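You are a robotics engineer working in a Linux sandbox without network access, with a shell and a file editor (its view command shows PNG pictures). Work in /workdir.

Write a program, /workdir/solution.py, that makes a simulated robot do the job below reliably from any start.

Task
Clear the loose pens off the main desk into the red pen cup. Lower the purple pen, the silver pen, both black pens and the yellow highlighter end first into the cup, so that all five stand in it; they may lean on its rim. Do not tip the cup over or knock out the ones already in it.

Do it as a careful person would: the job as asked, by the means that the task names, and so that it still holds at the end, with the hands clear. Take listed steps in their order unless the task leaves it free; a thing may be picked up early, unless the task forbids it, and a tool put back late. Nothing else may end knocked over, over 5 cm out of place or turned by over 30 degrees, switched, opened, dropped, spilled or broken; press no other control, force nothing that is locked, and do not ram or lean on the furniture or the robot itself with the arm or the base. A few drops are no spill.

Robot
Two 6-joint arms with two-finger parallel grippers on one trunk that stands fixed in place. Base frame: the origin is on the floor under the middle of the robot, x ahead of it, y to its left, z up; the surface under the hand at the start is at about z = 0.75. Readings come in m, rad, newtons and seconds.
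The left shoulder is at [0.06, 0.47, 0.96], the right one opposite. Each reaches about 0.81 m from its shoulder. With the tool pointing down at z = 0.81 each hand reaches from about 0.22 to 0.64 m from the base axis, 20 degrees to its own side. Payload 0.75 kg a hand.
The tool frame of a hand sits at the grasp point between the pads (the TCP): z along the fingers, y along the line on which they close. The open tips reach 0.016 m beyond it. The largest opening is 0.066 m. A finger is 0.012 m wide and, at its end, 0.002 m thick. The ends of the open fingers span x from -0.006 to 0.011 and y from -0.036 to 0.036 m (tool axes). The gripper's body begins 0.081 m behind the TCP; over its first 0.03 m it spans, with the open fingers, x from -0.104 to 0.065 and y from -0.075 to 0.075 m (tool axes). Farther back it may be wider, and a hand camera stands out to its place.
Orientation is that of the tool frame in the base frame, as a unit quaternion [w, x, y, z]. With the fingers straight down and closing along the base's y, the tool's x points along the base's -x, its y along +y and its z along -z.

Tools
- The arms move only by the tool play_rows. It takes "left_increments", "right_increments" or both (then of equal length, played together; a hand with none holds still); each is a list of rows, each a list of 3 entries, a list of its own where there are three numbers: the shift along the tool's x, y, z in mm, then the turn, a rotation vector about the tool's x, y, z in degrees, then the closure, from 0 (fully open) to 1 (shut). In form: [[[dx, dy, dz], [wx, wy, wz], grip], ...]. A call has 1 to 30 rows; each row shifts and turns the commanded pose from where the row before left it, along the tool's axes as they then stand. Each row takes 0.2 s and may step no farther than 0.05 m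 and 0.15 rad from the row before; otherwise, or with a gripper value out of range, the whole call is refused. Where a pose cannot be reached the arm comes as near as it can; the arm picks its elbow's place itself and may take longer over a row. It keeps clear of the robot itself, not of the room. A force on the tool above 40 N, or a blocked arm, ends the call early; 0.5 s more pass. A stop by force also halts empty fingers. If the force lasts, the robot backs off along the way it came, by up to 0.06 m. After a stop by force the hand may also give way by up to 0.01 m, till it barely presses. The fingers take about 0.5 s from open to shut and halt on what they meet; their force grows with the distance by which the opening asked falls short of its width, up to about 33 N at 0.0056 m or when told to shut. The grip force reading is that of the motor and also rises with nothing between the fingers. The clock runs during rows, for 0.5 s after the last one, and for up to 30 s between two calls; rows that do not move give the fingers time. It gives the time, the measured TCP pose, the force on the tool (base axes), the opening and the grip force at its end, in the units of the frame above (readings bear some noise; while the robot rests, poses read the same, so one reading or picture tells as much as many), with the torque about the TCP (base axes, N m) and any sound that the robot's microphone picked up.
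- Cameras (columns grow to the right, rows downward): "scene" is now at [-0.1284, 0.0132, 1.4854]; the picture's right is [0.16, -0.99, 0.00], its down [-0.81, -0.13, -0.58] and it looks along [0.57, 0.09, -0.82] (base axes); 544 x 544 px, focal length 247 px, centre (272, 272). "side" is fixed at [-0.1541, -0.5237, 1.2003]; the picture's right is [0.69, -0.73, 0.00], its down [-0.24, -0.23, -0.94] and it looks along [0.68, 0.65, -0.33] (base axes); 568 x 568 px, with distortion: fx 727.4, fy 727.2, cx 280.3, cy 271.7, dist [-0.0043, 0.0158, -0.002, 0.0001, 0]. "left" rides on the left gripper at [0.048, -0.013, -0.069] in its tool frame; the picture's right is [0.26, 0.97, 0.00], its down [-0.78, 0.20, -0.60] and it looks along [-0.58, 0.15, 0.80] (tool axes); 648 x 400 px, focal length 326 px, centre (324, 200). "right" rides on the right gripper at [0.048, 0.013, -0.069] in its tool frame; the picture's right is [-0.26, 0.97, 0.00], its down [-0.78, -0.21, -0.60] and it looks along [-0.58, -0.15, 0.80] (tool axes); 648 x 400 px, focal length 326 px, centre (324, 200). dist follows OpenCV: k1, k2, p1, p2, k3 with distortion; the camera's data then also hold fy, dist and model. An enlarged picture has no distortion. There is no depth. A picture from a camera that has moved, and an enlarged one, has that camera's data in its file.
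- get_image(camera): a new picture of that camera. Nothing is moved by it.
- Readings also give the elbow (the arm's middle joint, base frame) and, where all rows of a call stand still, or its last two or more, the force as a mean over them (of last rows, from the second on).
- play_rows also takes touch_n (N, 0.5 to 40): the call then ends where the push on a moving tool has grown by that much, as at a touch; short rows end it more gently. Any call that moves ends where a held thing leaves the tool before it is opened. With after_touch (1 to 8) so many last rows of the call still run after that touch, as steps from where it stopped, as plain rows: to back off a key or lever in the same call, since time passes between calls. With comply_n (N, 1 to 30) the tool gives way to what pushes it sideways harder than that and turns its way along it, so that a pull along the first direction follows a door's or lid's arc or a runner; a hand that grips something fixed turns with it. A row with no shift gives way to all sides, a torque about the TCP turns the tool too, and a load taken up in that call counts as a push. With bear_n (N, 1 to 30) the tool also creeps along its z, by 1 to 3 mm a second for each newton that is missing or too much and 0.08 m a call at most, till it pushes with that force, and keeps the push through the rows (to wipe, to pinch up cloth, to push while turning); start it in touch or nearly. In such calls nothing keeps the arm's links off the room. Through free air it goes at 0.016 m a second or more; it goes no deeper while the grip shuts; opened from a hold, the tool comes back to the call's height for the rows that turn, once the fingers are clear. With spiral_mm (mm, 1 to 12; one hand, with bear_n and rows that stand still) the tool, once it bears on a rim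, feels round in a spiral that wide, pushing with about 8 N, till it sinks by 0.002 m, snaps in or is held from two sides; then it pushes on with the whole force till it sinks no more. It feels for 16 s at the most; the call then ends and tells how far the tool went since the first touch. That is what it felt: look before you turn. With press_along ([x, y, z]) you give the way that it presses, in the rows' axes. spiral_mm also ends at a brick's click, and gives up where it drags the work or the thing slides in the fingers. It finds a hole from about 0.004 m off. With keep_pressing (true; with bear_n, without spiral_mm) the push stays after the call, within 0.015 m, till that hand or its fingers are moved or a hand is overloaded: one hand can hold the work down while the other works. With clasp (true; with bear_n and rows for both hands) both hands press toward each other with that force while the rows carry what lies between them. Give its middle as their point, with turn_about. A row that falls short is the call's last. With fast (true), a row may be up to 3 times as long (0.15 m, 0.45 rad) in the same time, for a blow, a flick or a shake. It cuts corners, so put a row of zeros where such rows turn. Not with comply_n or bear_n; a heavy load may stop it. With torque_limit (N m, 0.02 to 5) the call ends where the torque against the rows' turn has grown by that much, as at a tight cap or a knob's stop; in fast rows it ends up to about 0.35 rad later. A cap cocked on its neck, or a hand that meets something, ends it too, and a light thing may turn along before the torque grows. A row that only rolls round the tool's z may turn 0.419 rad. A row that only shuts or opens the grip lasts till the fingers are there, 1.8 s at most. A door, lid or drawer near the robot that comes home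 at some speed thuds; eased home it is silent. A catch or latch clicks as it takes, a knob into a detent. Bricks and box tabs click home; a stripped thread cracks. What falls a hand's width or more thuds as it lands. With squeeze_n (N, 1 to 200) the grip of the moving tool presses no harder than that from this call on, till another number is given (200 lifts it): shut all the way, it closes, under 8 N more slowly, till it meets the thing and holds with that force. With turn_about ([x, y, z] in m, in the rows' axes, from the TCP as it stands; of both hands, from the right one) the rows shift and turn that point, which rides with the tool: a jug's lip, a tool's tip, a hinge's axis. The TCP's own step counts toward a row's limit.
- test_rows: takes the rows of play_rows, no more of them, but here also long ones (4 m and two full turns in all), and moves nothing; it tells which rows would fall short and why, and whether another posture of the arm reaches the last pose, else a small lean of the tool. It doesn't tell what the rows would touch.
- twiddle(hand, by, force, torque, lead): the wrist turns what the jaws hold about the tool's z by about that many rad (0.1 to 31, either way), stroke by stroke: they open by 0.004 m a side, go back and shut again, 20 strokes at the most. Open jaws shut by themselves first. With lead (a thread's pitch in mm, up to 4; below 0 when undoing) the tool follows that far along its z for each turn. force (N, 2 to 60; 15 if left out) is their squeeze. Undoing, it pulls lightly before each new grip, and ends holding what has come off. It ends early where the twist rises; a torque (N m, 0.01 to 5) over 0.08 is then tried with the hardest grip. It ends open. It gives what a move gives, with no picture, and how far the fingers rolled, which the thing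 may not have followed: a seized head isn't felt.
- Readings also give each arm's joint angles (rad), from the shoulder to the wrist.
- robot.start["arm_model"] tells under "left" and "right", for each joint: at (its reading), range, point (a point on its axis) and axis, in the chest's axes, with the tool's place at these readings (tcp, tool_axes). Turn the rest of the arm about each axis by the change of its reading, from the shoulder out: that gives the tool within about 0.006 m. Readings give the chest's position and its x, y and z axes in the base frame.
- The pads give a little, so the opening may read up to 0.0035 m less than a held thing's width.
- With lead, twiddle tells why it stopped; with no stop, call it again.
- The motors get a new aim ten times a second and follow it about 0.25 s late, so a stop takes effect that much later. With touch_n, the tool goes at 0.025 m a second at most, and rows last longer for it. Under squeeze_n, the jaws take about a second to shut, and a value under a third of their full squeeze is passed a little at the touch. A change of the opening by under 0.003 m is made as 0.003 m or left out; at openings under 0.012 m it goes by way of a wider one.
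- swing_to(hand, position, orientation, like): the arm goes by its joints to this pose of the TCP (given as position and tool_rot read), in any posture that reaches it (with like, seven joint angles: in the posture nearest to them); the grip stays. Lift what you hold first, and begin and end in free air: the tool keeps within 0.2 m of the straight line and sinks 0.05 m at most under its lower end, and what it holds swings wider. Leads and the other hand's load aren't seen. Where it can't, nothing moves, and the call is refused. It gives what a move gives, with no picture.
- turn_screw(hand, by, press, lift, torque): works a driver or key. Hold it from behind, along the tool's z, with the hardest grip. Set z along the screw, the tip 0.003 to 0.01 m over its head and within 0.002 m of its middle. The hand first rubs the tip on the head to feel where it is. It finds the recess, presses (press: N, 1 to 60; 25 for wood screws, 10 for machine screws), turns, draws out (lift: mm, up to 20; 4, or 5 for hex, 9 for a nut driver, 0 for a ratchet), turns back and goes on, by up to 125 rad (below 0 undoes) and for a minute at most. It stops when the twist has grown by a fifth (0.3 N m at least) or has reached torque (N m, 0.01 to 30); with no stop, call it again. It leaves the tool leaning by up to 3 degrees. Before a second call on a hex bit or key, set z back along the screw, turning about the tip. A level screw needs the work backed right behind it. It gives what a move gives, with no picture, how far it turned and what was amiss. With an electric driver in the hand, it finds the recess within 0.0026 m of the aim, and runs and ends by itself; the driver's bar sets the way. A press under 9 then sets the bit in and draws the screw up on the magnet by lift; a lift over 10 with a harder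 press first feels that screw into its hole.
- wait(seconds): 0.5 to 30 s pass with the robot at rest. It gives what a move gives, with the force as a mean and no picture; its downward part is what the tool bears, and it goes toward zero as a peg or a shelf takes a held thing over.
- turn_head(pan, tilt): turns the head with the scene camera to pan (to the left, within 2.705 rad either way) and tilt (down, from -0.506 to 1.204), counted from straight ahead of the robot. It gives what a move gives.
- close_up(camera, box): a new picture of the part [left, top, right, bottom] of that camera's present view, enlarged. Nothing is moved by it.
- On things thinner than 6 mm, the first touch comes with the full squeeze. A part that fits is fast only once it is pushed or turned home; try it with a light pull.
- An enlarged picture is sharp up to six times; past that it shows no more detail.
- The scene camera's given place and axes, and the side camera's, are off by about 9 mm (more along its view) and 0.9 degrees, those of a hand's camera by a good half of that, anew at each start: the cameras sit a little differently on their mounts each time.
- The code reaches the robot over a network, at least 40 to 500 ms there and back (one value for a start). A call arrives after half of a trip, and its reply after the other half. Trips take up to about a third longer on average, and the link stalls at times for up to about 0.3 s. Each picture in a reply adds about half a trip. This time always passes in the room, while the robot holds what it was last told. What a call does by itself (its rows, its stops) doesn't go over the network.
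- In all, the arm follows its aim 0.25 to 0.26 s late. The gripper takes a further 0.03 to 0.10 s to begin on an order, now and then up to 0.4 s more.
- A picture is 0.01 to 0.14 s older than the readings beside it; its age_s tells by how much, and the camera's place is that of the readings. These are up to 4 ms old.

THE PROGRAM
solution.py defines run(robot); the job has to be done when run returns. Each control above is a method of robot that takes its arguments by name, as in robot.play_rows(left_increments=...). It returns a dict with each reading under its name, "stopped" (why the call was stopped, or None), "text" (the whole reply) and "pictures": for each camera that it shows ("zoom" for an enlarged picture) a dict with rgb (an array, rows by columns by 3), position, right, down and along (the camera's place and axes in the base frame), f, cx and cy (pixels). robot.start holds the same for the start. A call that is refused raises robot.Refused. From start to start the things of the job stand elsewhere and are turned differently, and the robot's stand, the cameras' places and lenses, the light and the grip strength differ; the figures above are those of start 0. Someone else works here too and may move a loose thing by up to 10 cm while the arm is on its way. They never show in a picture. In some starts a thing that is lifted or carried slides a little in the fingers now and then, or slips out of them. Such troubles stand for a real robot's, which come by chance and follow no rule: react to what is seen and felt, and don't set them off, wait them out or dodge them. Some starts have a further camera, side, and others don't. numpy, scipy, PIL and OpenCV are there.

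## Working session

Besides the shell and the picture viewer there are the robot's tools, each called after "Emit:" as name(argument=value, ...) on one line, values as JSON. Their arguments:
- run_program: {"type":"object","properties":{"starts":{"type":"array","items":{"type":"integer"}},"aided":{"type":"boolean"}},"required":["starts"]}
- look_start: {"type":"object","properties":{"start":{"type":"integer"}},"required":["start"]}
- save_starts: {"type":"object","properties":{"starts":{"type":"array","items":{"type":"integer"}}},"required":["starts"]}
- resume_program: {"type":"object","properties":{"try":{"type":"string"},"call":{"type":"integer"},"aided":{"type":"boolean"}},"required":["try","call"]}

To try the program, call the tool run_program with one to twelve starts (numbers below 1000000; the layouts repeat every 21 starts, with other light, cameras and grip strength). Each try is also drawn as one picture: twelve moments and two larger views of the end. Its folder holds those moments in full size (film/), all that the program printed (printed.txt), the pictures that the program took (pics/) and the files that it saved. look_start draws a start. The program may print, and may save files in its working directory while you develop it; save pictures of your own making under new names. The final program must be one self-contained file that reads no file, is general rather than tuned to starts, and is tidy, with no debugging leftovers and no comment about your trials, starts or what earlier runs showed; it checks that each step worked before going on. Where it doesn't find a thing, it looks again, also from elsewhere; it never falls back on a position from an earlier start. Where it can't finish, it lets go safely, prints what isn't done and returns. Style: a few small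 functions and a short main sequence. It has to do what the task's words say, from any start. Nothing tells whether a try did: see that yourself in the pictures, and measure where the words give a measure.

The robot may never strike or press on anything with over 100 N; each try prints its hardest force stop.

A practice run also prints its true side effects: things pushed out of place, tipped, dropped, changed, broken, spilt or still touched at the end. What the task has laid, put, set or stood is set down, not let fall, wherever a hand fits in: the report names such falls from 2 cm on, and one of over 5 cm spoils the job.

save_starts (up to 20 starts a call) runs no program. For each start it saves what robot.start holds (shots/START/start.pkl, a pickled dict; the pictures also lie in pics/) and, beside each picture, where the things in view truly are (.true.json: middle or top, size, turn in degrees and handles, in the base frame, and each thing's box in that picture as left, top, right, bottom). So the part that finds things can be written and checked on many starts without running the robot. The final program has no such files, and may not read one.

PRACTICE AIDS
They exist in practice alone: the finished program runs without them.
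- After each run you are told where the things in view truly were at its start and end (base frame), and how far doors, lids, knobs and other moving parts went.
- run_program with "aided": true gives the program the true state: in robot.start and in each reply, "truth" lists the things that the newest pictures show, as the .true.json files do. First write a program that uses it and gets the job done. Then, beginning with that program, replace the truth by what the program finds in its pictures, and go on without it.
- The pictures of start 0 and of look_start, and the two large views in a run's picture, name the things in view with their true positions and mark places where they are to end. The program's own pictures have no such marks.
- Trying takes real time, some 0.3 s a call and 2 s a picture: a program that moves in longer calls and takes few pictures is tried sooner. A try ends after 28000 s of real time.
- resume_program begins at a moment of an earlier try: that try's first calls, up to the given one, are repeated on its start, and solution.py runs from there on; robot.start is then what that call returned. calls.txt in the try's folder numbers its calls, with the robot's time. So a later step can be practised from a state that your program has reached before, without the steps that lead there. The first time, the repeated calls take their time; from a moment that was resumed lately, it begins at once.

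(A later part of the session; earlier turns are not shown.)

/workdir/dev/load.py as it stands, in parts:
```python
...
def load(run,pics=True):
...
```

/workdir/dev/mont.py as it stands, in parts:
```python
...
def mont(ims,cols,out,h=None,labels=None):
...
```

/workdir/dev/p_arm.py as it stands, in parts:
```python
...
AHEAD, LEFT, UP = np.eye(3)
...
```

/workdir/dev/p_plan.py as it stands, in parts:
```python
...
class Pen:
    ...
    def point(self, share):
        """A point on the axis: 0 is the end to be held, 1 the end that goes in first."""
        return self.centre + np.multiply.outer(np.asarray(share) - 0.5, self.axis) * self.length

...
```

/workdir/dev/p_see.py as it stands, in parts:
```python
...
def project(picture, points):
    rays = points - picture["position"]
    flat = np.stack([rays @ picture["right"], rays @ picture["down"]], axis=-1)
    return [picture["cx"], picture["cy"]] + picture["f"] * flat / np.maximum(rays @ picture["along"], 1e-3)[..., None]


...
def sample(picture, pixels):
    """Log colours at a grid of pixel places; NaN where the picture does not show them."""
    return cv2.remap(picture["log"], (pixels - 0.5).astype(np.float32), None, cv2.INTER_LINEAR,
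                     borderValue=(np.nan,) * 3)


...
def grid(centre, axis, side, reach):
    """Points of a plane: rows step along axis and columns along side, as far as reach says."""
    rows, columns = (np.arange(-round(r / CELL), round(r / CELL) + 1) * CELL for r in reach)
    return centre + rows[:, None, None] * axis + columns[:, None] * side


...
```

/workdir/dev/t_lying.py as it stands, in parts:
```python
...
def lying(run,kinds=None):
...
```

```bash
cd /workdir/dev; cat p_see.py
```

```text
# ---------------------------------------------------------------- seeing

CELL = 0.001
# Weights on log red, green and blue under which such a pen exceeds the desk by about 1, and a shadow does not.
COLOUR_KEY = {"purple": (0, -2.5, 2.5), "silver": (-9, -0.7, 7.7), "black": (-0.4, -0.4, -0.4), "yellow": (0.8, 0.8, -1.6)}
MOUNT_SHIFTS = np.array([(x, y, 0) for x, y in product(np.arange(-0.01, 0.0101, 0.0005), repeat=2)])


def project(picture, points):
    rays = points - picture["position"]
    flat = np.stack([rays @ picture["right"], rays @ picture["down"]], axis=-1)
    return [picture["cx"], picture["cy"]] + picture["f"] * flat / np.maximum(rays @ picture["along"], 1e-3)[..., None]


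def develop(picture):
    """Add the logarithm of the colours, in which light and exposure are mere offsets."""
    return {**picture, "log": np.log(cv2.GaussianBlur(picture["rgb"].astype(np.float32), (0, 0), 0.7) + 12)}


def sample(picture, pixels):
    """Log colours at a grid of pixel places; NaN where the picture does not show them."""
    return cv2.remap(picture["log"], (pixels - 0.5).astype(np.float32), None, cv2.INTER_LINEAR,
                     borderValue=(np.nan,) * 3)


class Head:
    """The head camera, turned to the desk, with enlarged views of any part of it."""

    def __init__(self, robot):
        self.robot = robot
        robot.turn_head(pan=0, tilt=0.85)
        self.view = robot.get_image(camera="scene")["pictures"]["scene"]

    def look(self, centre, reach):
        half = self.view["f"] * reach / ((centre - self.view["position"]) @ self.view["along"])
        box = np.tile(project(self.view, centre).round(), 2) + round(half) * np.array([-1, -1, 1, 1])
        return develop(self.robot.close_up(camera="scene", box=box.astype(int).tolist())["pictures"]["zoom"])


def grid(centre, axis, side, reach):
    """Points of a plane: rows step along axis and columns along side, as far as reach says."""
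    rows, columns = (np.arange(-round(r / CELL), round(r / CELL) + 1) * CELL for r in reach)
    return centre + rows[:, None, None] * axis + columns[:, None] * side


def finger_outline(arm, side):
    """The edge of one finger as its own camera sees it, in the base frame."""
    outline = np.array([(0.015, 0.018, -0.02), (0.008, 0.0015, 0.016), (-0.004, 0, 0.016), (-0.015, 0.003, -0.02)])
    return arm.pos + (outline + [0, arm.gap / 2, 0]) * [1, side, 1] @ arm.rot.T


def align_to_fingers(picture, arm):
    """Correct the place of a hand camera by where its fingers appear, and blank the fingers out."""
    shifts = MOUNT_SHIFTS @ arm.rot.T
    for side, first in product((-1, 1), (0, 2)):
        edge = project(picture, np.linspace(*finger_outline(arm, side)[first:first + 2], 14) - shifts[:, None])
        outward = -2 * side * unit(edge[0, -1] - edge[0, 0])[::-1] * [1, -1]
        step = (sample(picture, edge + outward) - sample(picture, edge - outward)).mean(axis=2)
        arm.mount_votes = arm.mount_votes + np.nan_to_num(step).clip(-0.3, 0.6).mean(axis=1)
    picture = {**picture, "position": picture["position"] + shifts[np.argmax(arm.mount_votes)]}
    hidden = np.zeros(picture["log"].shape[:2], np.uint8)
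    for side in (-1, 1):
        a, b, c, d = project(picture, finger_outline(arm, side))
        cv2.fillPoly(hidden, [np.int32([b + 6 * (a - b), b, c, c + 6 * (d - c)])], 1)
    picture["log"][cv2.dilate(hidden, np.ones((7, 7))) > 0] = np.nan
    return picture


def stand_out(values):
    """By how much each place exceeds its surroundings, from 0 to 1; NaN stays NaN."""
    levels = np.uint8(np.clip(128 + 20 * np.nan_to_num(values - np.nanmedian(values)), 0, 255))
    return np.clip((np.float32(levels) - cv2.medianBlur(levels, 35)) / 20, 0, 1) + 0 * values


def bar_kernel(length, width, angle):
    """Weights that average over a bar at this angle to the columns, less the strips beside it."""
    steps = np.arange(-round(length / 2 / CELL) - 12, round(length / 2 / CELL) + 13) * CELL
    along = np.abs(steps[:, None] * np.cos(angle) + steps * np.sin(angle))
    across = np.abs(steps * np.cos(angle) - steps[:, None] * np.sin(angle))
    bar = np.clip((width / 2 - across) / CELL + 0.5, 0, 1) * (along < length / 2)
    flanks = np.clip((0.003 - np.abs(across - width / 2 - 0.005)) / CELL + 0.5, 0, 1) * (along < length / 2)
    return np.float32(bar / bar.sum() - flanks / flanks.sum())


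def bar_scores(evidence, length, width, angles):
    """For each place, the score and the angle of the best bar centred there."""
    scores = np.array([cv2.filter2D(np.nan_to_num(evidence), -1, bar_kernel(length, width, angle),
                                    borderType=cv2.BORDER_CONSTANT) for angle in angles])
    return scores.max(axis=0), angles[scores.argmax(axis=0)]


def bar_extent(evidence, cell, angle, width, reach):
    """Where the bar through a cell begins and ends, measured from that cell, and whether its beginning shows."""
    steps = np.arange(-round(reach / CELL), round(reach / CELL) + 1)
    offsets = np.linspace(-1, 1, 13) * (width / 2 + 0.005) / CELL
    rows = cell[0] + steps[:, None] * np.cos(angle) - offsets * np.sin(angle)
    columns = cell[1] + steps[:, None] * np.sin(angle) + offsets * np.cos(angle)
    strip = ndimage.map_coordinates(evidence, [rows, columns], order=1, cval=np.nan)
    profile = np.sort(strip[:, 3:10], axis=1)[:, 3:].mean(axis=1) - np.nan_to_num(np.fmin(strip[:, 0], strip[:, -1]))
    gains = np.cumsum(np.nan_to_num(profile - 0.4 * np.nanpercentile(profile, 80)))
    last = np.argmax(gains - np.minimum.accumulate(gains))
    first = last - np.argmin(gains[last::-1])
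    return steps[first] * CELL, steps[last] * CELL, first > 3 and np.isfinite(profile[first - 3])


def trace_pen(picture, pen, slack):
    """Find a lying pen near where it is expected, by the half that is to be held."""
    side = np.cross(UP, pen.axis)
    points = grid(pen.point(0.3), pen.axis, side, (0.075 + slack, 0.03 + slack))
    evidence = stand_out(sample(picture, project(picture, points)) @ np.float32(COLOUR_KEY[pen.kind]))
    scores, angles = bar_scores(evidence, 0.6 * pen.length, pen.width, np.arange(-0.24, 0.25, 0.02))
    away = np.linalg.norm(points - pen.point(0.3), axis=2) / slack
    cell = np.unravel_index(np.argmax(scores * (1 - 0.3 * away ** 2).clip(0)), scores.shape)
    first, _, shows = bar_extent(evidence, cell, angles[cell], pen.width, 0.1)
    axis = turn(UP * angles[cell]) @ pen.axis
    return scores[cell], Pen(pen.kind, points[cell] + axis * (first + pen.length / 2), axis), shows


def red_pixels(picture):
    """The pixel places of the largest red thing, out to its glossy edges."""
    excess = picture["log"][..., :1] - picture["log"][..., 1:]
    core = ndimage.binary_opening(excess.min(axis=2) > 0.5, iterations=2)
    blobs, count = ndimage.label(ndimage.binary_dilation(core, iterations=6))
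    sizes = np.bincount(blobs[core], minlength=count + 1)
    if sizes.max() < 300:
        raise Trouble("the cup is not in sight")
    away = ndimage.distance_transform_edt(~core | (blobs != sizes.argmax())) / np.sqrt(sizes.max())
    excess = excess - np.nanmedian(excess[(away > 0.15) & (away < 0.5)], axis=0)
    return np.argwhere(ndimage.binary_opening((excess > [0.33, 0.25]).all(axis=2)) & (away < 0.15))[:, ::-1]


def locate_cup(picture, guess, on_desk):
    """The middle of the cup's base, fitted to its red outline."""
    pixels = red_pixels(picture)
    ring = np.array([heading(angle) for angle in np.linspace(0, 2 * np.pi, 48, endpoint=False)])
    rims = np.vstack([ring * CUP_RADIUS, ring * CUP_RADIUS + UP * CUP_HEIGHT])
    extent = (pixels @ ring[:, :2].T).max(axis=0) + np.abs(ring[:, :2]).max(axis=1) / 2

    def misfit(cup):
        outline = (project(picture, cup + rims) @ ring[:, :2].T).max(axis=0)
        return np.append(outline - extent, 1e4 * on_desk * (cup[2] - DESK))

    fit = optimize.least_squares(misfit, optimize.least_squares(misfit, guess).x, loss="soft_l1", f_scale=0.5, x_scale=0.01)
    if np.median(np.abs(fit.fun)) > 0.05 * np.sqrt(len(pixels)):
        raise Trouble("the red outline is not that of the upright cup")
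    return fit.x


def cup_shadow(picture, cup, pixels):
    """Which of the pixel places the cup and the pens that stand in it may cover."""
    ring = np.array([heading(angle) for angle in np.linspace(0, 2 * np.pi, 24)])
    body = np.vstack([ring * 0.041, ring * 0.041 + UP * CUP_HEIGHT, ring * 0.05 + UP * 0.145]) + cup
    mask = np.zeros(picture["log"].shape[:2], np.uint8)
    cv2.fillConvexPoly(mask, cv2.convexHull(np.int32(project(picture, body))), 1)
    return cv2.remap(mask, np.float32(pixels), None, cv2.INTER_NEAREST) > 0


def trace_held(picture, before, pen):
    """Find the hanging pen as a bar that an earlier picture lacks. Gives its tip and a second point on it."""
    side = unit(np.cross(pen.centre - picture["position"], pen.axis))
    points = grid(pen.point(0.7), -pen.axis, side, (0.125, 0.08))
    now = sample(picture, project(picture, points))
    change = now - sample(before, project(before, points))
    change = np.abs(change - np.nanmedian(change, axis=(0, 1))).max(axis=2)
    scale = 8 if pen.kind == "silver" else 3
    contrast = np.max([stand_out(sign * scale * now[..., k]) for sign in (1, -1) for k in (0, 2)], axis=0)
    evidence = np.minimum(contrast, scale * change)
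    scores, angles = bar_scores(evidence, 0.55 * pen.length, pen.width, np.arange(-0.6, 0.61, 0.02))
    away = np.linalg.norm(points - pen.point(0.7), axis=2) / 0.06
    cell = np.unravel_index(np.argmax(scores * (1 - 0.3 * away ** 2).clip(0)), scores.shape)
    if scores[cell] < 0.25:
        raise Trouble("the held pen is not in sight")
    upward = -pen.axis * np.cos(angles[cell]) + side * np.sin(angles[cell])
    tip = points[cell] + upward * bar_extent(evidence, cell, angles[cell], pen.width, 0.1)[0]
    return tip, tip + upward * 0.1


def triangulate(pictures, traces, pen):
    """The pen that lies on the traced line in both pictures and ends where the first one shows its tip."""
    normals = [unit(np.cross(tip - picture["position"], top - tip)) for picture, (tip, top) in zip(pictures, traces)]
    axis = unit(np.cross(*normals))
    axis *= np.sign(axis @ pen.axis)
    ray = traces[0][0] - pictures[0]["position"]
    tip = traces[0][0] + ray * ((traces[1][0] - traces[0][0]) @ normals[1]) / (ray @ normals[1])
    return Pen(pen.kind, tip - axis * pen.length / 2, axis)
```

```bash
cd /workdir/dev; cat p_job.py; cat d_truth.py; cat logger.py
```

```text
# ---------------------------------------------------------------- the job

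WORK_AREA = np.array([0.52, -0.03, DESK])
FOOT = np.array([-0.012, 0.0, CUP_FLOOR])


def look_at_cup(head, cup):
    return head.look(cup + 0.12 * UP, 0.2)


def park(arm, target):
    """Take the open hand out of the way, where its camera watches the target."""
    pos, rot = park_pose(arm.hand, target)
    if arm.closure:
        arm.grip(MAX_OPENING)
    if np.linalg.norm(arm.pos - pos) > 0.03 or (arm.rot.T @ rot).trace() < 2.99:
        arm.swing(pos, rot)


def sight_lying(arm, grasp, slack):
    """The grasp, corrected by what the hand's camera shows."""
    score, pen, end_shows = trace_pen(align_to_fingers(arm.look(), arm), grasp.pen, slack)
    if not end_shows:
        pen.centre = pen.centre + pen.axis * ((grasp.pen.centre - pen.centre) @ pen.axis)
    if score < 0.2 or np.linalg.norm(pen.point(0) - grasp.pen.point(0)) > 1.3 * slack:
        raise Trouble("the pen is not where it was")
    return replace(grasp, pen=pen)


def pick(arm, grasp):
    """Close in on the pen by sight, feel for the desk, grip and lift. Gives the grasp as it was made."""
    arm.grip(grasp.pen.width + FINGER_ROOM)
    arm.swing(*grasp.overhead(HOVER))
    for back, slack in ((HOVER, 0.035), (0.05, 0.016)):
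        arm.move(*grasp.pose(back))
        grasp = sight_lying(arm, grasp, slack)
    for _ in range(3):
        pos, rot = grasp.pose()
        arm.move(pos + 0.014 * UP, rot, step=0.01)
        arm.press(0.035, force=6)
        grasp = replace(grasp, pen=grasp.pen.moved(UP * (arm.pos - pos)[2], np.eye(3)))
        grasp = sight_lying(arm, grasp, 0.014)
        miss = np.abs((grasp.pose()[0] - arm.pos) @ arm.rot)
        if miss[0] < 0.007 and miss[1] < 0.0045:
            break
        arm.move(*grasp.pose(0.04), step=0.01)
    else:
        raise Trouble("the fingers did not come down astride the pen")
    arm.grip(0)
    if abs(arm.gap - grasp.pen.width) > 0.0045:
        raise Trouble("the fingers did not close on the pen")
    arm.move(arm.pos + UP * (CARRY_HEIGHT - arm.pos[2]))
    return grasp


def sight_held(head, arm, idle, held, scene):
    """The held pen in the tool frame and the cup, as the head and the idle hand see them together."""
    cameras = "head", idle.hand
    overview, witness = pictures = look_at_cup(head, scene.cup), idle.look()
    cup = locate_cup(overview, scene.cup, on_desk=True)
    witness["position"] = witness["position"] + cup - locate_cup(witness, cup, on_desk=False)
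    expected = held.moved(arm.pos, arm.rot)
    traces = [trace_held(picture, scene.pictures[camera], expected) for picture, camera in zip(pictures, cameras)]
    pen = triangulate(pictures, traces, expected)
    if np.linalg.norm(pen.point(1) - expected.point(1)) > 0.07:
        raise Trouble("the held pen is not where it should be")
    return pen.moved(-arm.rot.T @ arm.pos, arm.rot.T), cup


def standby_pose(hand, held, cup):
    cost, rot = plan_insertion(hand, held, cup + FOOT)
    if cost == np.inf:
        raise Trouble("the cup is out of reach")
    return cup + FOOT + UP * STANDBY - rot @ held.point(1), rot


def insert(head, arm, idle, held, scene):
    """Bring the pen over the cup by sight, lower it until it stands, and let go."""
    cup = scene.cup
    pos, rot = standby_pose(arm.hand, held, cup)
    arm.swing(pos + 0.025 * UP, rot, held.point(1))
    for _ in range(5):
        arm.swing(*standby_pose(arm.hand, held, cup), held.point(1))
        held, cup = sight_held(head, arm, idle, held, scene)
        if np.linalg.norm((arm.pos + arm.rot @ held.point(1) - cup - FOOT)[:2]) < 0.005:
            break
    else:
        raise Trouble("the pen did not come over the cup")
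    start = arm.pos + arm.rot @ held.point(1)
    arm.move(arm.pos + UP * (DESK + CUP_HEIGHT + 0.01 - start[2]), step=0.012)
    for _ in range(2):
        arm.press(0.06, force=2)
    look_at_cup(head, cup)
    idle.look()
    height = (arm.pos + arm.rot @ held.point(1))[2] - DESK - CUP_FLOOR
    arm.grip(0.034)
    arm.move(arm.pos - 0.06 * arm.rot[:, 2], step=0.01)
    arm.move(arm.pos + UP * (CARRY_HEIGHT + 0.03 - arm.pos[2]))
    return height


def withdraw(arm):
    if arm.pos[2] < CARRY_HEIGHT - 0.02:
        arm.grip(0.028)
        arm.move(arm.pos + UP * (CARRY_HEIGHT - arm.pos[2]))


def _true_scene(robot):
    T=robot.truth
    loose=[t for t in T if t['name'] in('pen','highlighter') and 0.74<t['centre'][2]<0.77]
    if not hasattr(robot,'kinds'):
        robot.kinds=list(ORDER)
    ps=sorted([t for t in loose if t['name']=='pen'],key=lambda t:-t['centre'][1])
    ks=[k for k in robot.kinds if k!='yellow'][-len(ps):] if ps else []
    pens=[Pen(k,np.array(t['centre']),heading(np.radians(t['yaw']))) for k,t in zip(ks,ps)]
    pens+=[Pen('yellow',np.array(t['centre']),heading(np.radians(t['yaw']))) for t in loose if t['name']=='highlighter']
    cl=[]
    for t in T:
        if 'box' in t['name']:
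            a=heading(np.radians(t['yaw'])); b=np.cross(UP,a)
            cl=[np.array(t['centre'])+a*u+b*v for u in np.linspace(-.1475,.1475,30) for v in np.linspace(-.055,.055,12)]
    return pens,np.array(cl)
def survey(head,arms,cup):
    robot=head.robot
    halves=[head.look(WORK_AREA+LEFT*y,0.25) for y in(0.2,-0.2)]; T=[]
    head.robot.get_image(camera='scene')
    pens,cl=_true_scene(robot)
    tc=[t['centre'] for t in robot.truth if t['name']=='pen cup'][0]
    pic=look_at_cup(head,cup); cup=locate_cup(pic,cup,True); off=(cup-tc)*[1,1,0]
    for p in pens: p.centre=p.centre+off
    for a in arms.values(): park(a,cup)
    return Scene(cup,pens,cl+off if len(cl) else cl,{'head':pic,**{h:arms[h].look() for h in SIDE}})
def run(robot):
    arms={h:Arm(robot,h) for h in SIDE}
    head=Head(robot)
    cup=WORK_AREA
    for attempt in range(8):
        for a in arms.values(): park(a,cup)
        scene=survey(head,arms,cup); cup=scene.cup
        if not scene.pens: break
        kind=min((p.kind for p in scene.pens),key=ORDER.index)
        try:
            grasp=plan_grasp([p for p in scene.pens if p.kind==kind],scene); arm=arms[grasp.hand]
            idle,=[a for a in arms.values() if a is not arm]
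            grasp=pick(arm,grasp)
            insert(head,arm,idle,grasp.held(),scene)
        except Trouble as e:
            dbg('TROUBLE',e)
            if arm.closure==1 and arm.gap>0.004 and arm.pos[2]>0.85:
                arm.swing(*grasp.overhead(),grasp.held().point(1)); arm.move(grasp.pose()[0]+0.02*UP); arm.press(0.04,2)
            withdraw(arm)
import sys as _sys, pickle as _pickle, traceback as _tb
np.set_printoptions(precision=3,suppress=True,linewidth=220)
_DBG=open('dbg.txt','w')
def dbg(*a): print(*a,file=_DBG,flush=True)
class Logged:
    def __init__(s,robot):
        s._r=robot; s.start=robot.start; s.Refused=robot.Refused; s.log=[]; s.truth=[]; s.npic=0; s.events=[]
        s._add('start',{},robot.start,'')
    def _add(s,name,kw,r,tag):
        q={k:v for k,v in r.items() if k not in('pictures','text')}
        if 'sound' in r.get('text','').lower() or 'thud' in r.get('text','').lower(): dbg('   sound:',[l for l in r['text'].split('\n') if 'sound' in l.lower() or 'thud' in l.lower()])
        q['pictures']={c:{k:v for k,v in p.items() if k!='rgb'} for c,p in r.get('pictures',{}).items()}
        s.log.append((name,kw,q,{'tag':tag}))
    def __getattr__(s,name):
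        if name.startswith('_') or name=='kinds': raise AttributeError(name)
        f=getattr(s._r,name)
        def g(**kw):
            r=f(**kw); fr=_sys._getframe(1)
            while fr.f_code.co_name in('look','look_at_cup','w','<listcomp>','<dictcomp>','<genexpr>','_play','_follow'): fr=fr.f_back
            s._add(name,kw,r,fr.f_code.co_name)
            if r.get('pictures'):
                s.npic+=1
                if 'truth' in r: s.truth=r['truth']
            return r
        return g
def _slim(x):
    if isinstance(x,Arm): return dict(hand=x.hand,pos=x.pos,rot=x.rot,gap=x.gap,joints=x.joints)
    if isinstance(x,Pen): return dict(kind=x.kind,centre=x.centre,axis=x.axis)
    if isinstance(x,Grasp): return dict(hand=x.hand,pen=_slim(x.pen),stub=x.stub,tilt=x.tilt,roll=x.roll)
    if isinstance(x,Scene): return dict(cup=x.cup,pens=_slim(x.pens))
    if isinstance(x,(list,tuple)): return [_slim(v) for v in x]
    if isinstance(x,(float,int,str,bool,np.generic)) or (isinstance(x,np.ndarray) and x.size<50): return x
    return None
_R=[None]
def _watch(name):
    if name not in globals(): return
    f=globals()[name]
    def w(*a,**k):
        R=_R[0]; args=_slim(a); n0=len(R.log)
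        try: r=f(*a,**k)
        except Trouble as e:
            R.events.append((name,n0,len(R.log),args,str(e),None)); dbg(f'  !{name} call {len(R.log)-1} pic {R.npic-1}: {str(e)[:110]}'); raise
        R.events.append((name,n0,len(R.log),args,None,_slim(r))); _show(name,R,a,r); return r
    globals()[name]=w
def _tp(R): return [t for t in R.truth if t['name'] in('pen','highlighter')]
def _tc(R): return next((t for t in R.truth if t['name']=='pen cup'),None)
def _show(name,R,a,r):
    if name=='plan_grasp': dbg(f'PLAN {r.pen.kind} {r.hand} stub {r.stub*1e3:.0f} tilt {np.degrees(r.tilt):.0f} roll {np.degrees(r.roll):.0f} at {r.pen.point(0)} az {np.degrees(bearing(r.pen.axis)):.0f} cost {grasp_cost(r,a[1]):.1f}')
    if name=='trace_pen': dbg(f'   pic {R.npic-1} trace {r[0]:.2f} end {r[2]} d {((r[1].point(0)-a[1].point(0))@frame(a[1].axis,np.cross(UP,a[1].axis))*1e3).round()[:2]} yaw {np.degrees(np.cross(a[1].axis,r[1].axis)[2]):.0f} z {r[1].centre[2]:.4f}')
    if name=='pick': dbg(f'   picked gap {a[0].gap}')
    if name=='sight_held':
        p=r[0].moved(a[1].pos,a[1].rot); e=a[3].moved(a[1].pos,a[1].rot); c=_tc(R); s=''
        if c and _tp(R):
            t=max(_tp(R),key=lambda t:t['centre'][2]); s=f'err {((p.centre-r[1]-(np.array(t["centre"])-[*c["centre"][:2],DESK]))*1e3).round()} true foot {t["foot_top_z"][0]}'
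        dbg(f'   pic {R.npic-1} held d {((p.point(1)-e.point(1))*1e3).round()} tip {((p.point(1)-r[1])*1e3).round()} axis {p.axis.round(2)} {s}')
    if name=='insert':
        c=_tc(R); dbg('   released',r,[(((np.array(t['centre'])-c['centre'])[:2]*1e3).round().tolist(),t['foot_top_z']) for t in _tp(R) if t['centre'][2]>0.775] if c else '')
    if name=='survey':
        c=_tc(R); dbg(f'SURVEY t {[l[2]["t"] for l in R.log if "t" in l[2]][-1]} cup {r.cup}',[(p.kind,p.centre[:2].round(3).tolist()) for p in r.pens])
        if c: dbg('   true cup',c['centre'],c['yaw'],c['tilt'],[(((np.array(t['centre'])-c['centre'])[:2]*1e3).round().tolist(),t['foot_top_z']) for t in _tp(R) if t['centre'][2]>0.775])
for _n in('plan_grasp','trace_pen','sight_lying','pick','sight_held','insert','survey','put_back','lower','search'): _watch(_n)
_run=run
def run(robot):
    r=_R[0]=Logged(robot)
    try: _run(r)
    except Exception: dbg(_tb.format_exc()); raise
    finally:
        _pickle.dump(r.log,open('log.pkl','wb')); _pickle.dump(r.events,open('events.pkl','wb'))
```

```bash
cd /workdir; ls; cat build.sh; ls runs; cd dev; cat short.sh calls.py load.py t_ev.py t_held.py t_lying.py t_l2.py mont.py tags.py t_fric.py t_plan.py layouts.py; ls ../runs/010*/ | head -40; nproc; free -g
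```

```text
build.sh
dev
pics
runs
shots
solution.py
start0
v
#!/bin/sh
cd /workdir/dev; cat p_arm.py p_plan.py p_see.py p_job.py "$@" > ../solution.py; python3 -c "import ast;ast.parse(open('../solution.py').read())"
003_start0
004_start0
005_start0
006_start0
006_start1
006_start3
006_start5
007_start0
007_start3
008_start19
009_start2
009_start4
009_start7
009_start9
010_start16
010_start2
010_start4
010_start6
010_start7
010_start9
#!/bin/sh
for r in "$@"; do echo "== $r"; grep -v "^  !\(pick\|insert\)" $r/dbg.txt | sed 's/\[(.purple.*//; s/\[(.silver.*//; s/\[(.black.*//; s/\[(.yellow.*//; s/ end True//; s/  */ /g' | cut -c1-170 | awk '/^ pic .* trace/{printf "%s |", $0; next} {print}'; done
import sys; sys.path.insert(0,'/workdir/dev')
from load import *
from scipy.spatial.transform import Rotation as R
np.set_printoptions(precision=1,suppress=True,linewidth=220)
run,a,b=sys.argv[1:4]
log=load(run,False)
for i in range(int(a),min(int(b)+1,len(log))):
    name,kw,r,n=log[i]
    if 'left_position' not in r: print(i,name,kw.get('camera'),n['tag']); continue
    h=kw.get('hand') or ('left' if 'left_increments' in kw else 'right')
    rows=kw.get(h+'_increments',[]); w,x,y,z=r[h+'_tool_rot']
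    print(i,name,n['tag'],h,len(rows),'cl',round(rows[-1][2],2) if rows else '',f"t {r['t']:.1f}",np.array(r[h+'_position'])*1e3,R.from_quat([x,y,z,w]).as_matrix()[:,2].round(2).tolist(),'F',np.array(r[h+'_ft_force']),'gap',r[h+'_finger_gap'],r[h+'_grasp_force'],np.delete(r[h+'_joint angles'],2).round(2).tolist(),(r['stopped'] or '')[:60])
import pickle,glob,json,os,cv2,numpy as np
def load(run,pics=True):
    log=pickle.load(open(run+'/log.pkl','rb'))
    files=sorted(f for f in glob.glob(run+'/pics/*.png') if not os.path.basename(f).startswith('000'))
    k=0
    for i,(name,kw,r,note) in enumerate(log):
        for c,p in r['pictures'].items():
            if i==0: p['file']=f'{run}/pics/000_{c}.png'
            else: p['file']=files[k] if k<len(files) else None; k+=1
            if pics and p['file']: p['rgb']=cv2.imread(p['file'])[:,:,::-1].copy()
    return log
from t_hand import *
exec(open('/workdir/dev/p_job.py').read())
import pickle
def events(run): return pickle.load(open(run+'/events.pkl','rb'))
def P(d): return Pen(d['kind'],d['centre'],d['axis'])
from t_ev import *
def cases(run):
    log=load(run); ev=events(run); out=[]
    for name,n0,n1,args,err,res in ev:
        if name!='sight_held': continue
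        arm=args[1]; idle=args[2]['hand']; held=P(args[3])
        pics=[develop(next(iter(log[i][2]['pictures'].values()))) for i in (n0,n0+1)]
        j=max(i for i in range(n0) if log[i][3]['tag']=='survey' and log[i][0]=='close_up')
        k=max(i for i in range(n0) if log[i][3]['tag']=='survey' and log[i][1].get('camera')==idle)
        before=[develop(next(iter(log[i][2]['pictures'].values()))) for i in (j,k)]
        T=log[n0][2].get('truth',[])
        out.append(dict(run=run,n=n0,arm=arm,held=held,pics=pics,before=before,cup=args[4]['cup'],truth=T,err=err))
    return out
if __name__=='__main__':
    ims=[]
    for run in sys.argv[1:]:
        for c in cases(run):
            e=c['held'].moved(c['arm']['pos'],c['arm']['rot'])
            for pic,b in zip(c['pics'],c['before']):
                im=pic['rgb'][:,:,::-1].copy()
                try:
                    tr=trace_held(pic,b,e); uv=project(pic,np.array(tr)).astype(int); cv2.line(im,tuple(uv[0]),tuple(uv[1]),(0,255,0),1)
                except Trouble as x: print(x)
                for u in project(pic,e.point([0,1])).astype(int): cv2.circle(im,tuple(u),3,(255,0,0),1)
                ims.append(im)
    mont(ims,4,'../v/a.png',330)
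from t_ev import *
def lying(run,kinds=None):
    log=load(run); arms={}; out=[]; k=0
    for name,n0,n1,args,err,res in events(run):
        if name!='trace_pen': continue
        pen=P(args[1]); i=n0-1; hand=log[i][1]['camera']
        last=[l[2] for l in log[:i] if 'left_position' in l[2]][-1]
        a=arms[hand]=fake_arm(last,hand,arms.get(hand))
        pic=align_to_fingers(develop(log[i][2]['pictures'][hand]),a)
        if kinds is None or pen.kind in kinds: out.append(dict(tag=f"{run.split('start')[1]}:{sum(bool(l[2]['pictures']) for l in log[1:i])}",pic=pic,pen=pen,slack=args[2],found=P(res[1]),score=res[0],gap=a.gap,pos=a.pos,rot=a.rot))
    return out
if __name__=='__main__':
    C=[c for r in sys.argv[1:] for c in lying(r)]
    pickle.dump(C,open('/tmp/lying.pkl','wb')); print(len(C),[c['tag'] for c in C if c['pen'].kind=='silver'])
from t_ev import *
C=[c for c in pickle.load(open('/tmp/lying.pkl','rb')) if c['pen'].kind=='silver']
ims=[]
for c in C:
    im=c['pic']['rgb'][:,:,::-1].copy(); u=project(c['pic'],c['found'].point([0,1])).astype(int); cv2.circle(im,tuple(u[0]),3,(0,255,0),1)
    im=im[:280,214:434].copy(); cv2.putText(im,f"{c['tag']} {c['score']:.2f}",(2,272),0,0.6,(0,255,255),2); ims.append(im)
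mont(ims,11,'../v/a.png',230)
import sys,cv2,numpy as np
def mont(ims,cols,out,h=None,labels=None):
    ims=[cv2.imread(i) if isinstance(i,str) else i for i in ims]
    if h: ims=[cv2.resize(i,(int(i.shape[1]*h/i.shape[0]),h),interpolation=cv2.INTER_AREA) for i in ims]
    H=max(i.shape[0] for i in ims); W=max(i.shape[1] for i in ims)
    rows=-(-len(ims)//cols)
    o=np.zeros((rows*H,cols*W,3),np.uint8)
    for k,i in enumerate(ims):
        r,c=divmod(k,cols); o[r*H:r*H+i.shape[0],c*W:c*W+i.shape[1]]=i
        if labels: cv2.putText(o,str(labels[k]),(c*W+4,r*H+14),0,0.5,(0,255,0),1)
    cv2.imwrite(out,o)
if __name__=='__main__':
    out,cols,h,*f=sys.argv[1:]
    mont(f,int(cols),out,int(h) or None,[x.split('/')[-1][:-4] for x in f])
import sys; sys.path.insert(0,'/workdir/dev')
from load import *; from mont import mont
run,cols,h,*sel=sys.argv[1:]
log=load(run,False); ims=[];lab=[]; k=0
pics=[(n.get('tag',''),c,p['file']) for name,kw,r,n in log[1:] for c,p in r['pictures'].items()]
if not sel:
    print([(i,t,c) for i,(t,c,f) in enumerate(pics)]); sys.exit()
idx=[]
for s in sel:
    if s[0].isdigit():
        a,_,b=s.partition('-'); idx+=list(range(int(a),int(b or a)+1))
    else:
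        t,_,c=s.partition(':'); idx+=[i for i,p in enumerate(pics) if p[0]==t and (not c or (p[1]=='zoom')==(c=='z'))]
mont([pics[i][2] for i in idx],int(cols),'v/a.png',int(h),[f'{i} {pics[i][0]}' for i in idx])
from t_hand import *
def lags(run):
    log=load(run,False); cmd={}; out={'left':[],'right':[]}; prev={}
    def pose(r,h):
        w,x,y,z=r[h+'_tool_rot']; return np.array(r[h+'_position']),Rotation.from_quat([x,y,z,w]).as_matrix()
    for h in SIDE: cmd[h]=pose(log[0][2],h); prev[h]=np.delete(log[0][2][h+'_joint angles'],2)
    for i,(name,kw,r,n) in enumerate(log):
        if name=='swing_to':
            h=kw['hand']; w,x,y,z=kw['orientation']; cmd[h]=np.array(kw['position']),Rotation.from_quat([x,y,z,w]).as_matrix(); prev[h]=np.delete(r[h+'_joint angles'],2); continue
        if name!='play_rows': continue
        h='left' if 'left_increments' in kw else 'right'; q=np.delete(r[h+'_joint angles'],2); q0=prev[h]; prev[h]=q
        if r['stopped']: cmd[h]=pose(r,h); continue
        if 'bear_n' in kw: cmd[h]=None
        if cmd[h] is None: continue
        p,R=cmd[h]; qs=[]
        for s,w,g in kw[h+'_increments']:
            p=p+R@np.array(s)/1000; R=R@turn(np.radians(w)); qs.append(inverse(h,p,R))
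        cmd[h]=p,R
        if len(qs)<5 or any(a is None for a in qs[-4:]): continue
        out[h].append(np.r_[q,q-qs[-1],qs[-1]-qs[-4],q-q0,i])
    return {h:np.array(v) for h,v in out.items()}
def basis(h,q):
    outward = heading(q[0] * MIRROR[h][0]); rot=forward(h,q)[1]
    lever = FOREARM * np.sin(q[1] + q[2]) + 0.1 * rot[:, 2] @ outward
    return lever + UPPER_ARM * np.sin(q[1] + CRANK),lever
if __name__=='__main__':
  for run in sys.argv[1:]:
    for h,D in lags(run).items():
        if len(D)<12: continue
        B=np.array([basis(h,q) for q in D[:,:6]]); s=''
        for j in range(6):
            m=(np.abs(D[:,12+j])>0.004)&(np.sign(D[:,12+j])==np.sign(D[:,18+j])); sg=np.sign(D[m,12+j]); b=B[m,j-1] if j in(1,2) else np.ones(m.sum())
            A=np.c_[b,-sg*np.abs(b)]; c=np.linalg.lstsq(A,D[m,6+j],rcond=None)[0]
            s+=f' | {c[0]*1e3:5.1f} {c[1]*1e3:5.1f} ±{(A@c-D[m,6+j]).std()*1e3:3.1f}'
        print(run[-10:],h[0],len(D),s)
import sys,time; sys.path.insert(0,'/workdir/dev')
exec(open('/workdir/dev/p_arm.py').read()+open('/workdir/dev/p_plan.py').read())
from layouts import things
np.set_printoptions(precision=3,suppress=True,linewidth=200)
def true_scene(T):
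    ps=sorted([t for t in T if t['name']=='pen'],key=lambda t:-t['centre'][1])+[t for t in T if t['name']=='highlighter']
    pens=[Pen(k,np.array(t['centre']),heading(np.radians(t['yaw']))) for k,t in zip(ORDER,ps)]
    cup=np.array([t['centre'] for t in T if t['name']=='pen cup'][0]); cup[2]=DESK
    cl=[]
    for t in T:
        if 'box' in t['name']:
            a=heading(np.radians(t['yaw'])); b=np.cross(UP,a)
            cl=[np.array(t['centre'])+a*u+b*v for u in np.linspace(-.1475,.1475,30) for v in np.linspace(-.055,.055,12)]
    return Scene(cup,pens,np.array(cl))
if __name__=='__main__':
  for s in range(21):
    sc=true_scene(things(s)); out=[]
    while sc.pens:
        pen=sc.pens[0]; t=time.time(); g=plan_grasp([p for p in sc.pens if p.kind==pen.kind],sc); pos,rot=g.pose(); held=g.held()
        foot=sc.cup+[-0.012,0,CUP_FLOOR]; ci,R=plan_insertion(g.hand,held,foot)
        outline=hand_outline(pen.width+FINGER_ROOM); pts=np.vstack([outline@rot.T+p for p in(pos,pos-0.025*rot[:,2],pos-0.08*rot[:,2])])
        c1=0.1-crowding(pts,[sc.cup],CUP_RADIUS,CUP_HEIGHT,0.1); c2=0.1-crowding(pts,sc.clutter,0,0.042,0.1)
        q0=inverse(g.hand,pos+UP*(CARRY_HEIGHT-pos[2]),rot); q1=inverse(g.hand,foot+UP*(STANDBY+0.01)-R@held.point(1),R)
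        P=np.vstack([np.vstack([outline,held.point(np.linspace(0,1,8))])@r.T+p for p,r in(forward(g.hand,q0+(q1-q0)*u) for u in np.linspace(0,1,20))])
        c3=0.1-crowding(P,[sc.cup+0.015*AHEAD],0.048,0.135,0.1)
        lean=np.degrees(np.arcsin(-(R@held.axis)[0]))
        out.append(f"{g.hand[0]} s{g.stub*1e3:.0f} t{np.degrees(g.tilt):.0f} r{np.degrees(g.roll):.0f} {c1*1e3:.0f}/{c2*1e3:.0f}/{c3*1e3:.0f} az{np.degrees(bearing(R[:,2])):.0f} l{lean:.0f} w{q1[3]:.1f},{q1[4]:.1f}")
        sc.pens=[p for p in sc.pens if np.any(p.centre!=g.pen.centre)]
    print(s,' | '.join(out),f'{time.time()-t:.1f}s')
import json,numpy as np
def things(s):
    T={}
    for c in('scene','left','right','side'):
        try: j=json.load(open(f'/workdir/shots/{s}/pics/000_{c}.true.json'))['things']
        except FileNotFoundError: continue
        for t in j: T[(t['name'],tuple(t.get('centre',t.get('top',[0]))))]=t
    return list(T.values())
if __name__=='__main__':
    for t in things(0): print({a:b for a,b in t.items() if a!='box'})
    print([len([t for t in things(s) if t['name'] in('pen','highlighter')]) for s in range(40)])
../runs/010_start16/:
calls.txt
dbg.txt
events.pkl
film
film.png
log.pkl
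pics
printed.txt
solution.py

../runs/010_start2/:
calls.txt
dbg.txt
events.pkl
film
film.png
log.pkl
pics
printed.txt
solution.py

../runs/010_start4/:
calls.txt
dbg.txt
events.pkl
film
film.png
log.pkl
pics
printed.txt
solution.py

../runs/010_start6/:
calls.txt
dbg.txt
events.pkl
film
film.png
log.pkl
2
               total        used        free      shared  buff/cache   available
Mem:               3           0           2           0           0           3
Swap:              0           0           0
```

View /workdir/start0/pics/000_scene.png

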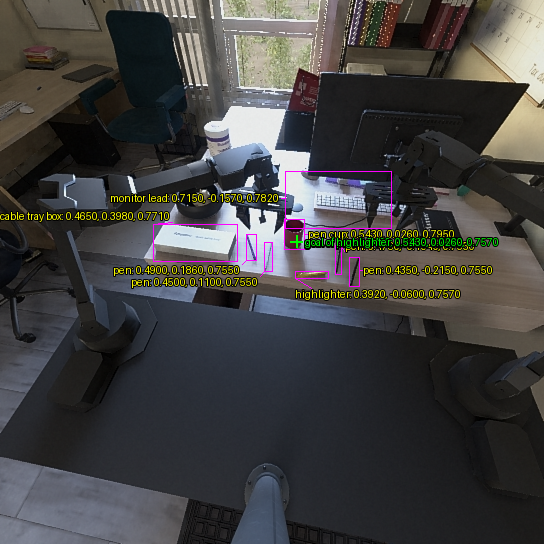

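```bash
cd /workdir/dev; cat t_hand.py; ls -la /tmp/lying.pkl; cat > t_l3.py <<'E'
from t_ev import *
C=[c for c in pickle.load(open('/tmp/lying.pkl','rb')) if c['pen'].kind=='silver']
print(len(C))
ims=[]
for c in C[::2]:
    pic=c['pic']; pen=c['found']; side=np.cross(UP,pen.axis)
    pts=grid(pen.point(0.3),-pen.axis,-side,(0.11,0.03)); L=sample(pic,project(pic,pts)); rgb=np.exp(L)-12
    lin=(np.nan_to_num(rgb).clip(0)/255)**2.2
    a=lin[...,0]-lin[...,2]; a=(a-np.median(a[np.isfinite(L[...,0])]))
    g=L.mean(2); e=np.abs(cv2.Sobel(cv2.blur(g,(1,3)),cv2.CV_32F,1,0,ksize=1))
    row=[np.nan_to_num(rgb)[...,::-1].clip(0,255),np.repeat((128+1200*a)[...,None],3,2),np.repeat(np.nan_to_num(e*900)[...,None],3,2)]
    im=cv2.resize(np.uint8(np.hstack(row).clip(0,255)),None,fx=1.6,fy=1.6); cv2.putText(im,c['tag'],(2,14),0,0.5,(0,255,255),1); ims.append(im)
mont(ims,6,'../v/a.png')
E
python3 t_l3.py
```

```text
import sys,time,types,glob; sys.path.insert(0,'/workdir/dev')
exec(''.join(open(f'/workdir/dev/{f}.py').read() for f in('p_arm','p_plan','p_see')))
from load import load; from mont import mont
np.set_printoptions(precision=3,suppress=True,linewidth=200)
def fake_arm(r,hand,old=None):
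    a=old or types.SimpleNamespace(mount_votes=0.0,hand=hand)
    w,x,y,z=r[hand+'_tool_rot']; a.pos=np.array(r[hand+'_position']); a.rot=Rotation.from_quat([x,y,z,w]).as_matrix(); a.gap=r[hand+'_finger_gap']; return a
def kinds(T):
    ps=sorted([t for t in T if t['name']=='pen'],key=lambda t:-t['centre'][1])
    return list(zip(ORDER,ps))+[('yellow',t) for t in T if t['name']=='highlighter']
if __name__=='__main__':
  ims=[]
  for run in sys.argv[1:]:
    log=load(run); arms={}; K=kinds(log[0][2]['truth']); last=None
    for name,kw,r,n in log:
        if 'left_position' in r: last=r
        if name!='get_image' or kw['camera']=='scene': continue
        hand=kw['camera']; a=arms[hand]=fake_arm(last,hand,arms.get(hand))
        if a.gap<0.02 or a.pos[2]>0.88 or a.rot[2,2]>-0.75: continue
        c=[t for t in r['truth'] if t['name'] in('pen','highlighter') and t['centre'][2]<0.77]
        if not c: continue
        aim=a.pos+a.rot[:,2]*(0.755-a.pos[2])/a.rot[2,2]-0.045*a.rot[:,0]
        t=min(c,key=lambda t:np.linalg.norm(aim-t['centre'])); kind=min(K,key=lambda k:np.linalg.norm(np.subtract(k[1]['centre'],t['centre'])))[0]
        ax=heading(np.radians(t['yaw'])); ax=-ax*np.sign(ax@a.rot[:,0]); pen=Pen(kind,np.array(t['centre']),ax)
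        t0=time.time(); pic=align_to_fingers(develop(r['pictures'][hand]),a)
        score,found,seen=trace_pen(pic,pen,0.03)
        im=pic['rgb'][:,:,::-1].copy(); im[np.isnan(pic['log'][...,0])]//=2; im[np.isnan(pic['log'][...,0]),0]+=60
        uv=project(pic,found.point([0,1])).astype(int); cv2.line(im,tuple(uv[0]),tuple(uv[1]),(0,255,0) if seen else (0,0,255),1); cv2.circle(im,tuple(uv[0]),4,(0,255,0),1)
        cv2.putText(im,f'{kind} {score:.2f}',(180,290),0,0.7,(0,255,255),2); ims.append(im[:300,174:474])
        print(run[-6:],kind,f'{score:.2f}',seen,((found.point(0)-pen.point(0))*1e3).round(),round(np.degrees(np.cross(pen.axis,found.axis)[2]),1),MOUNT_SHIFTS[np.argmax(a.mount_votes)]*1e3,f'{time.time()-t0:.2f}s') if kind=='silver' else 0
  mont(ims,10,'v/a.png',200)
-rw-r--r-- 1 agent agent 649449937 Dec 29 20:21 /tmp/lying.pkl
83
```

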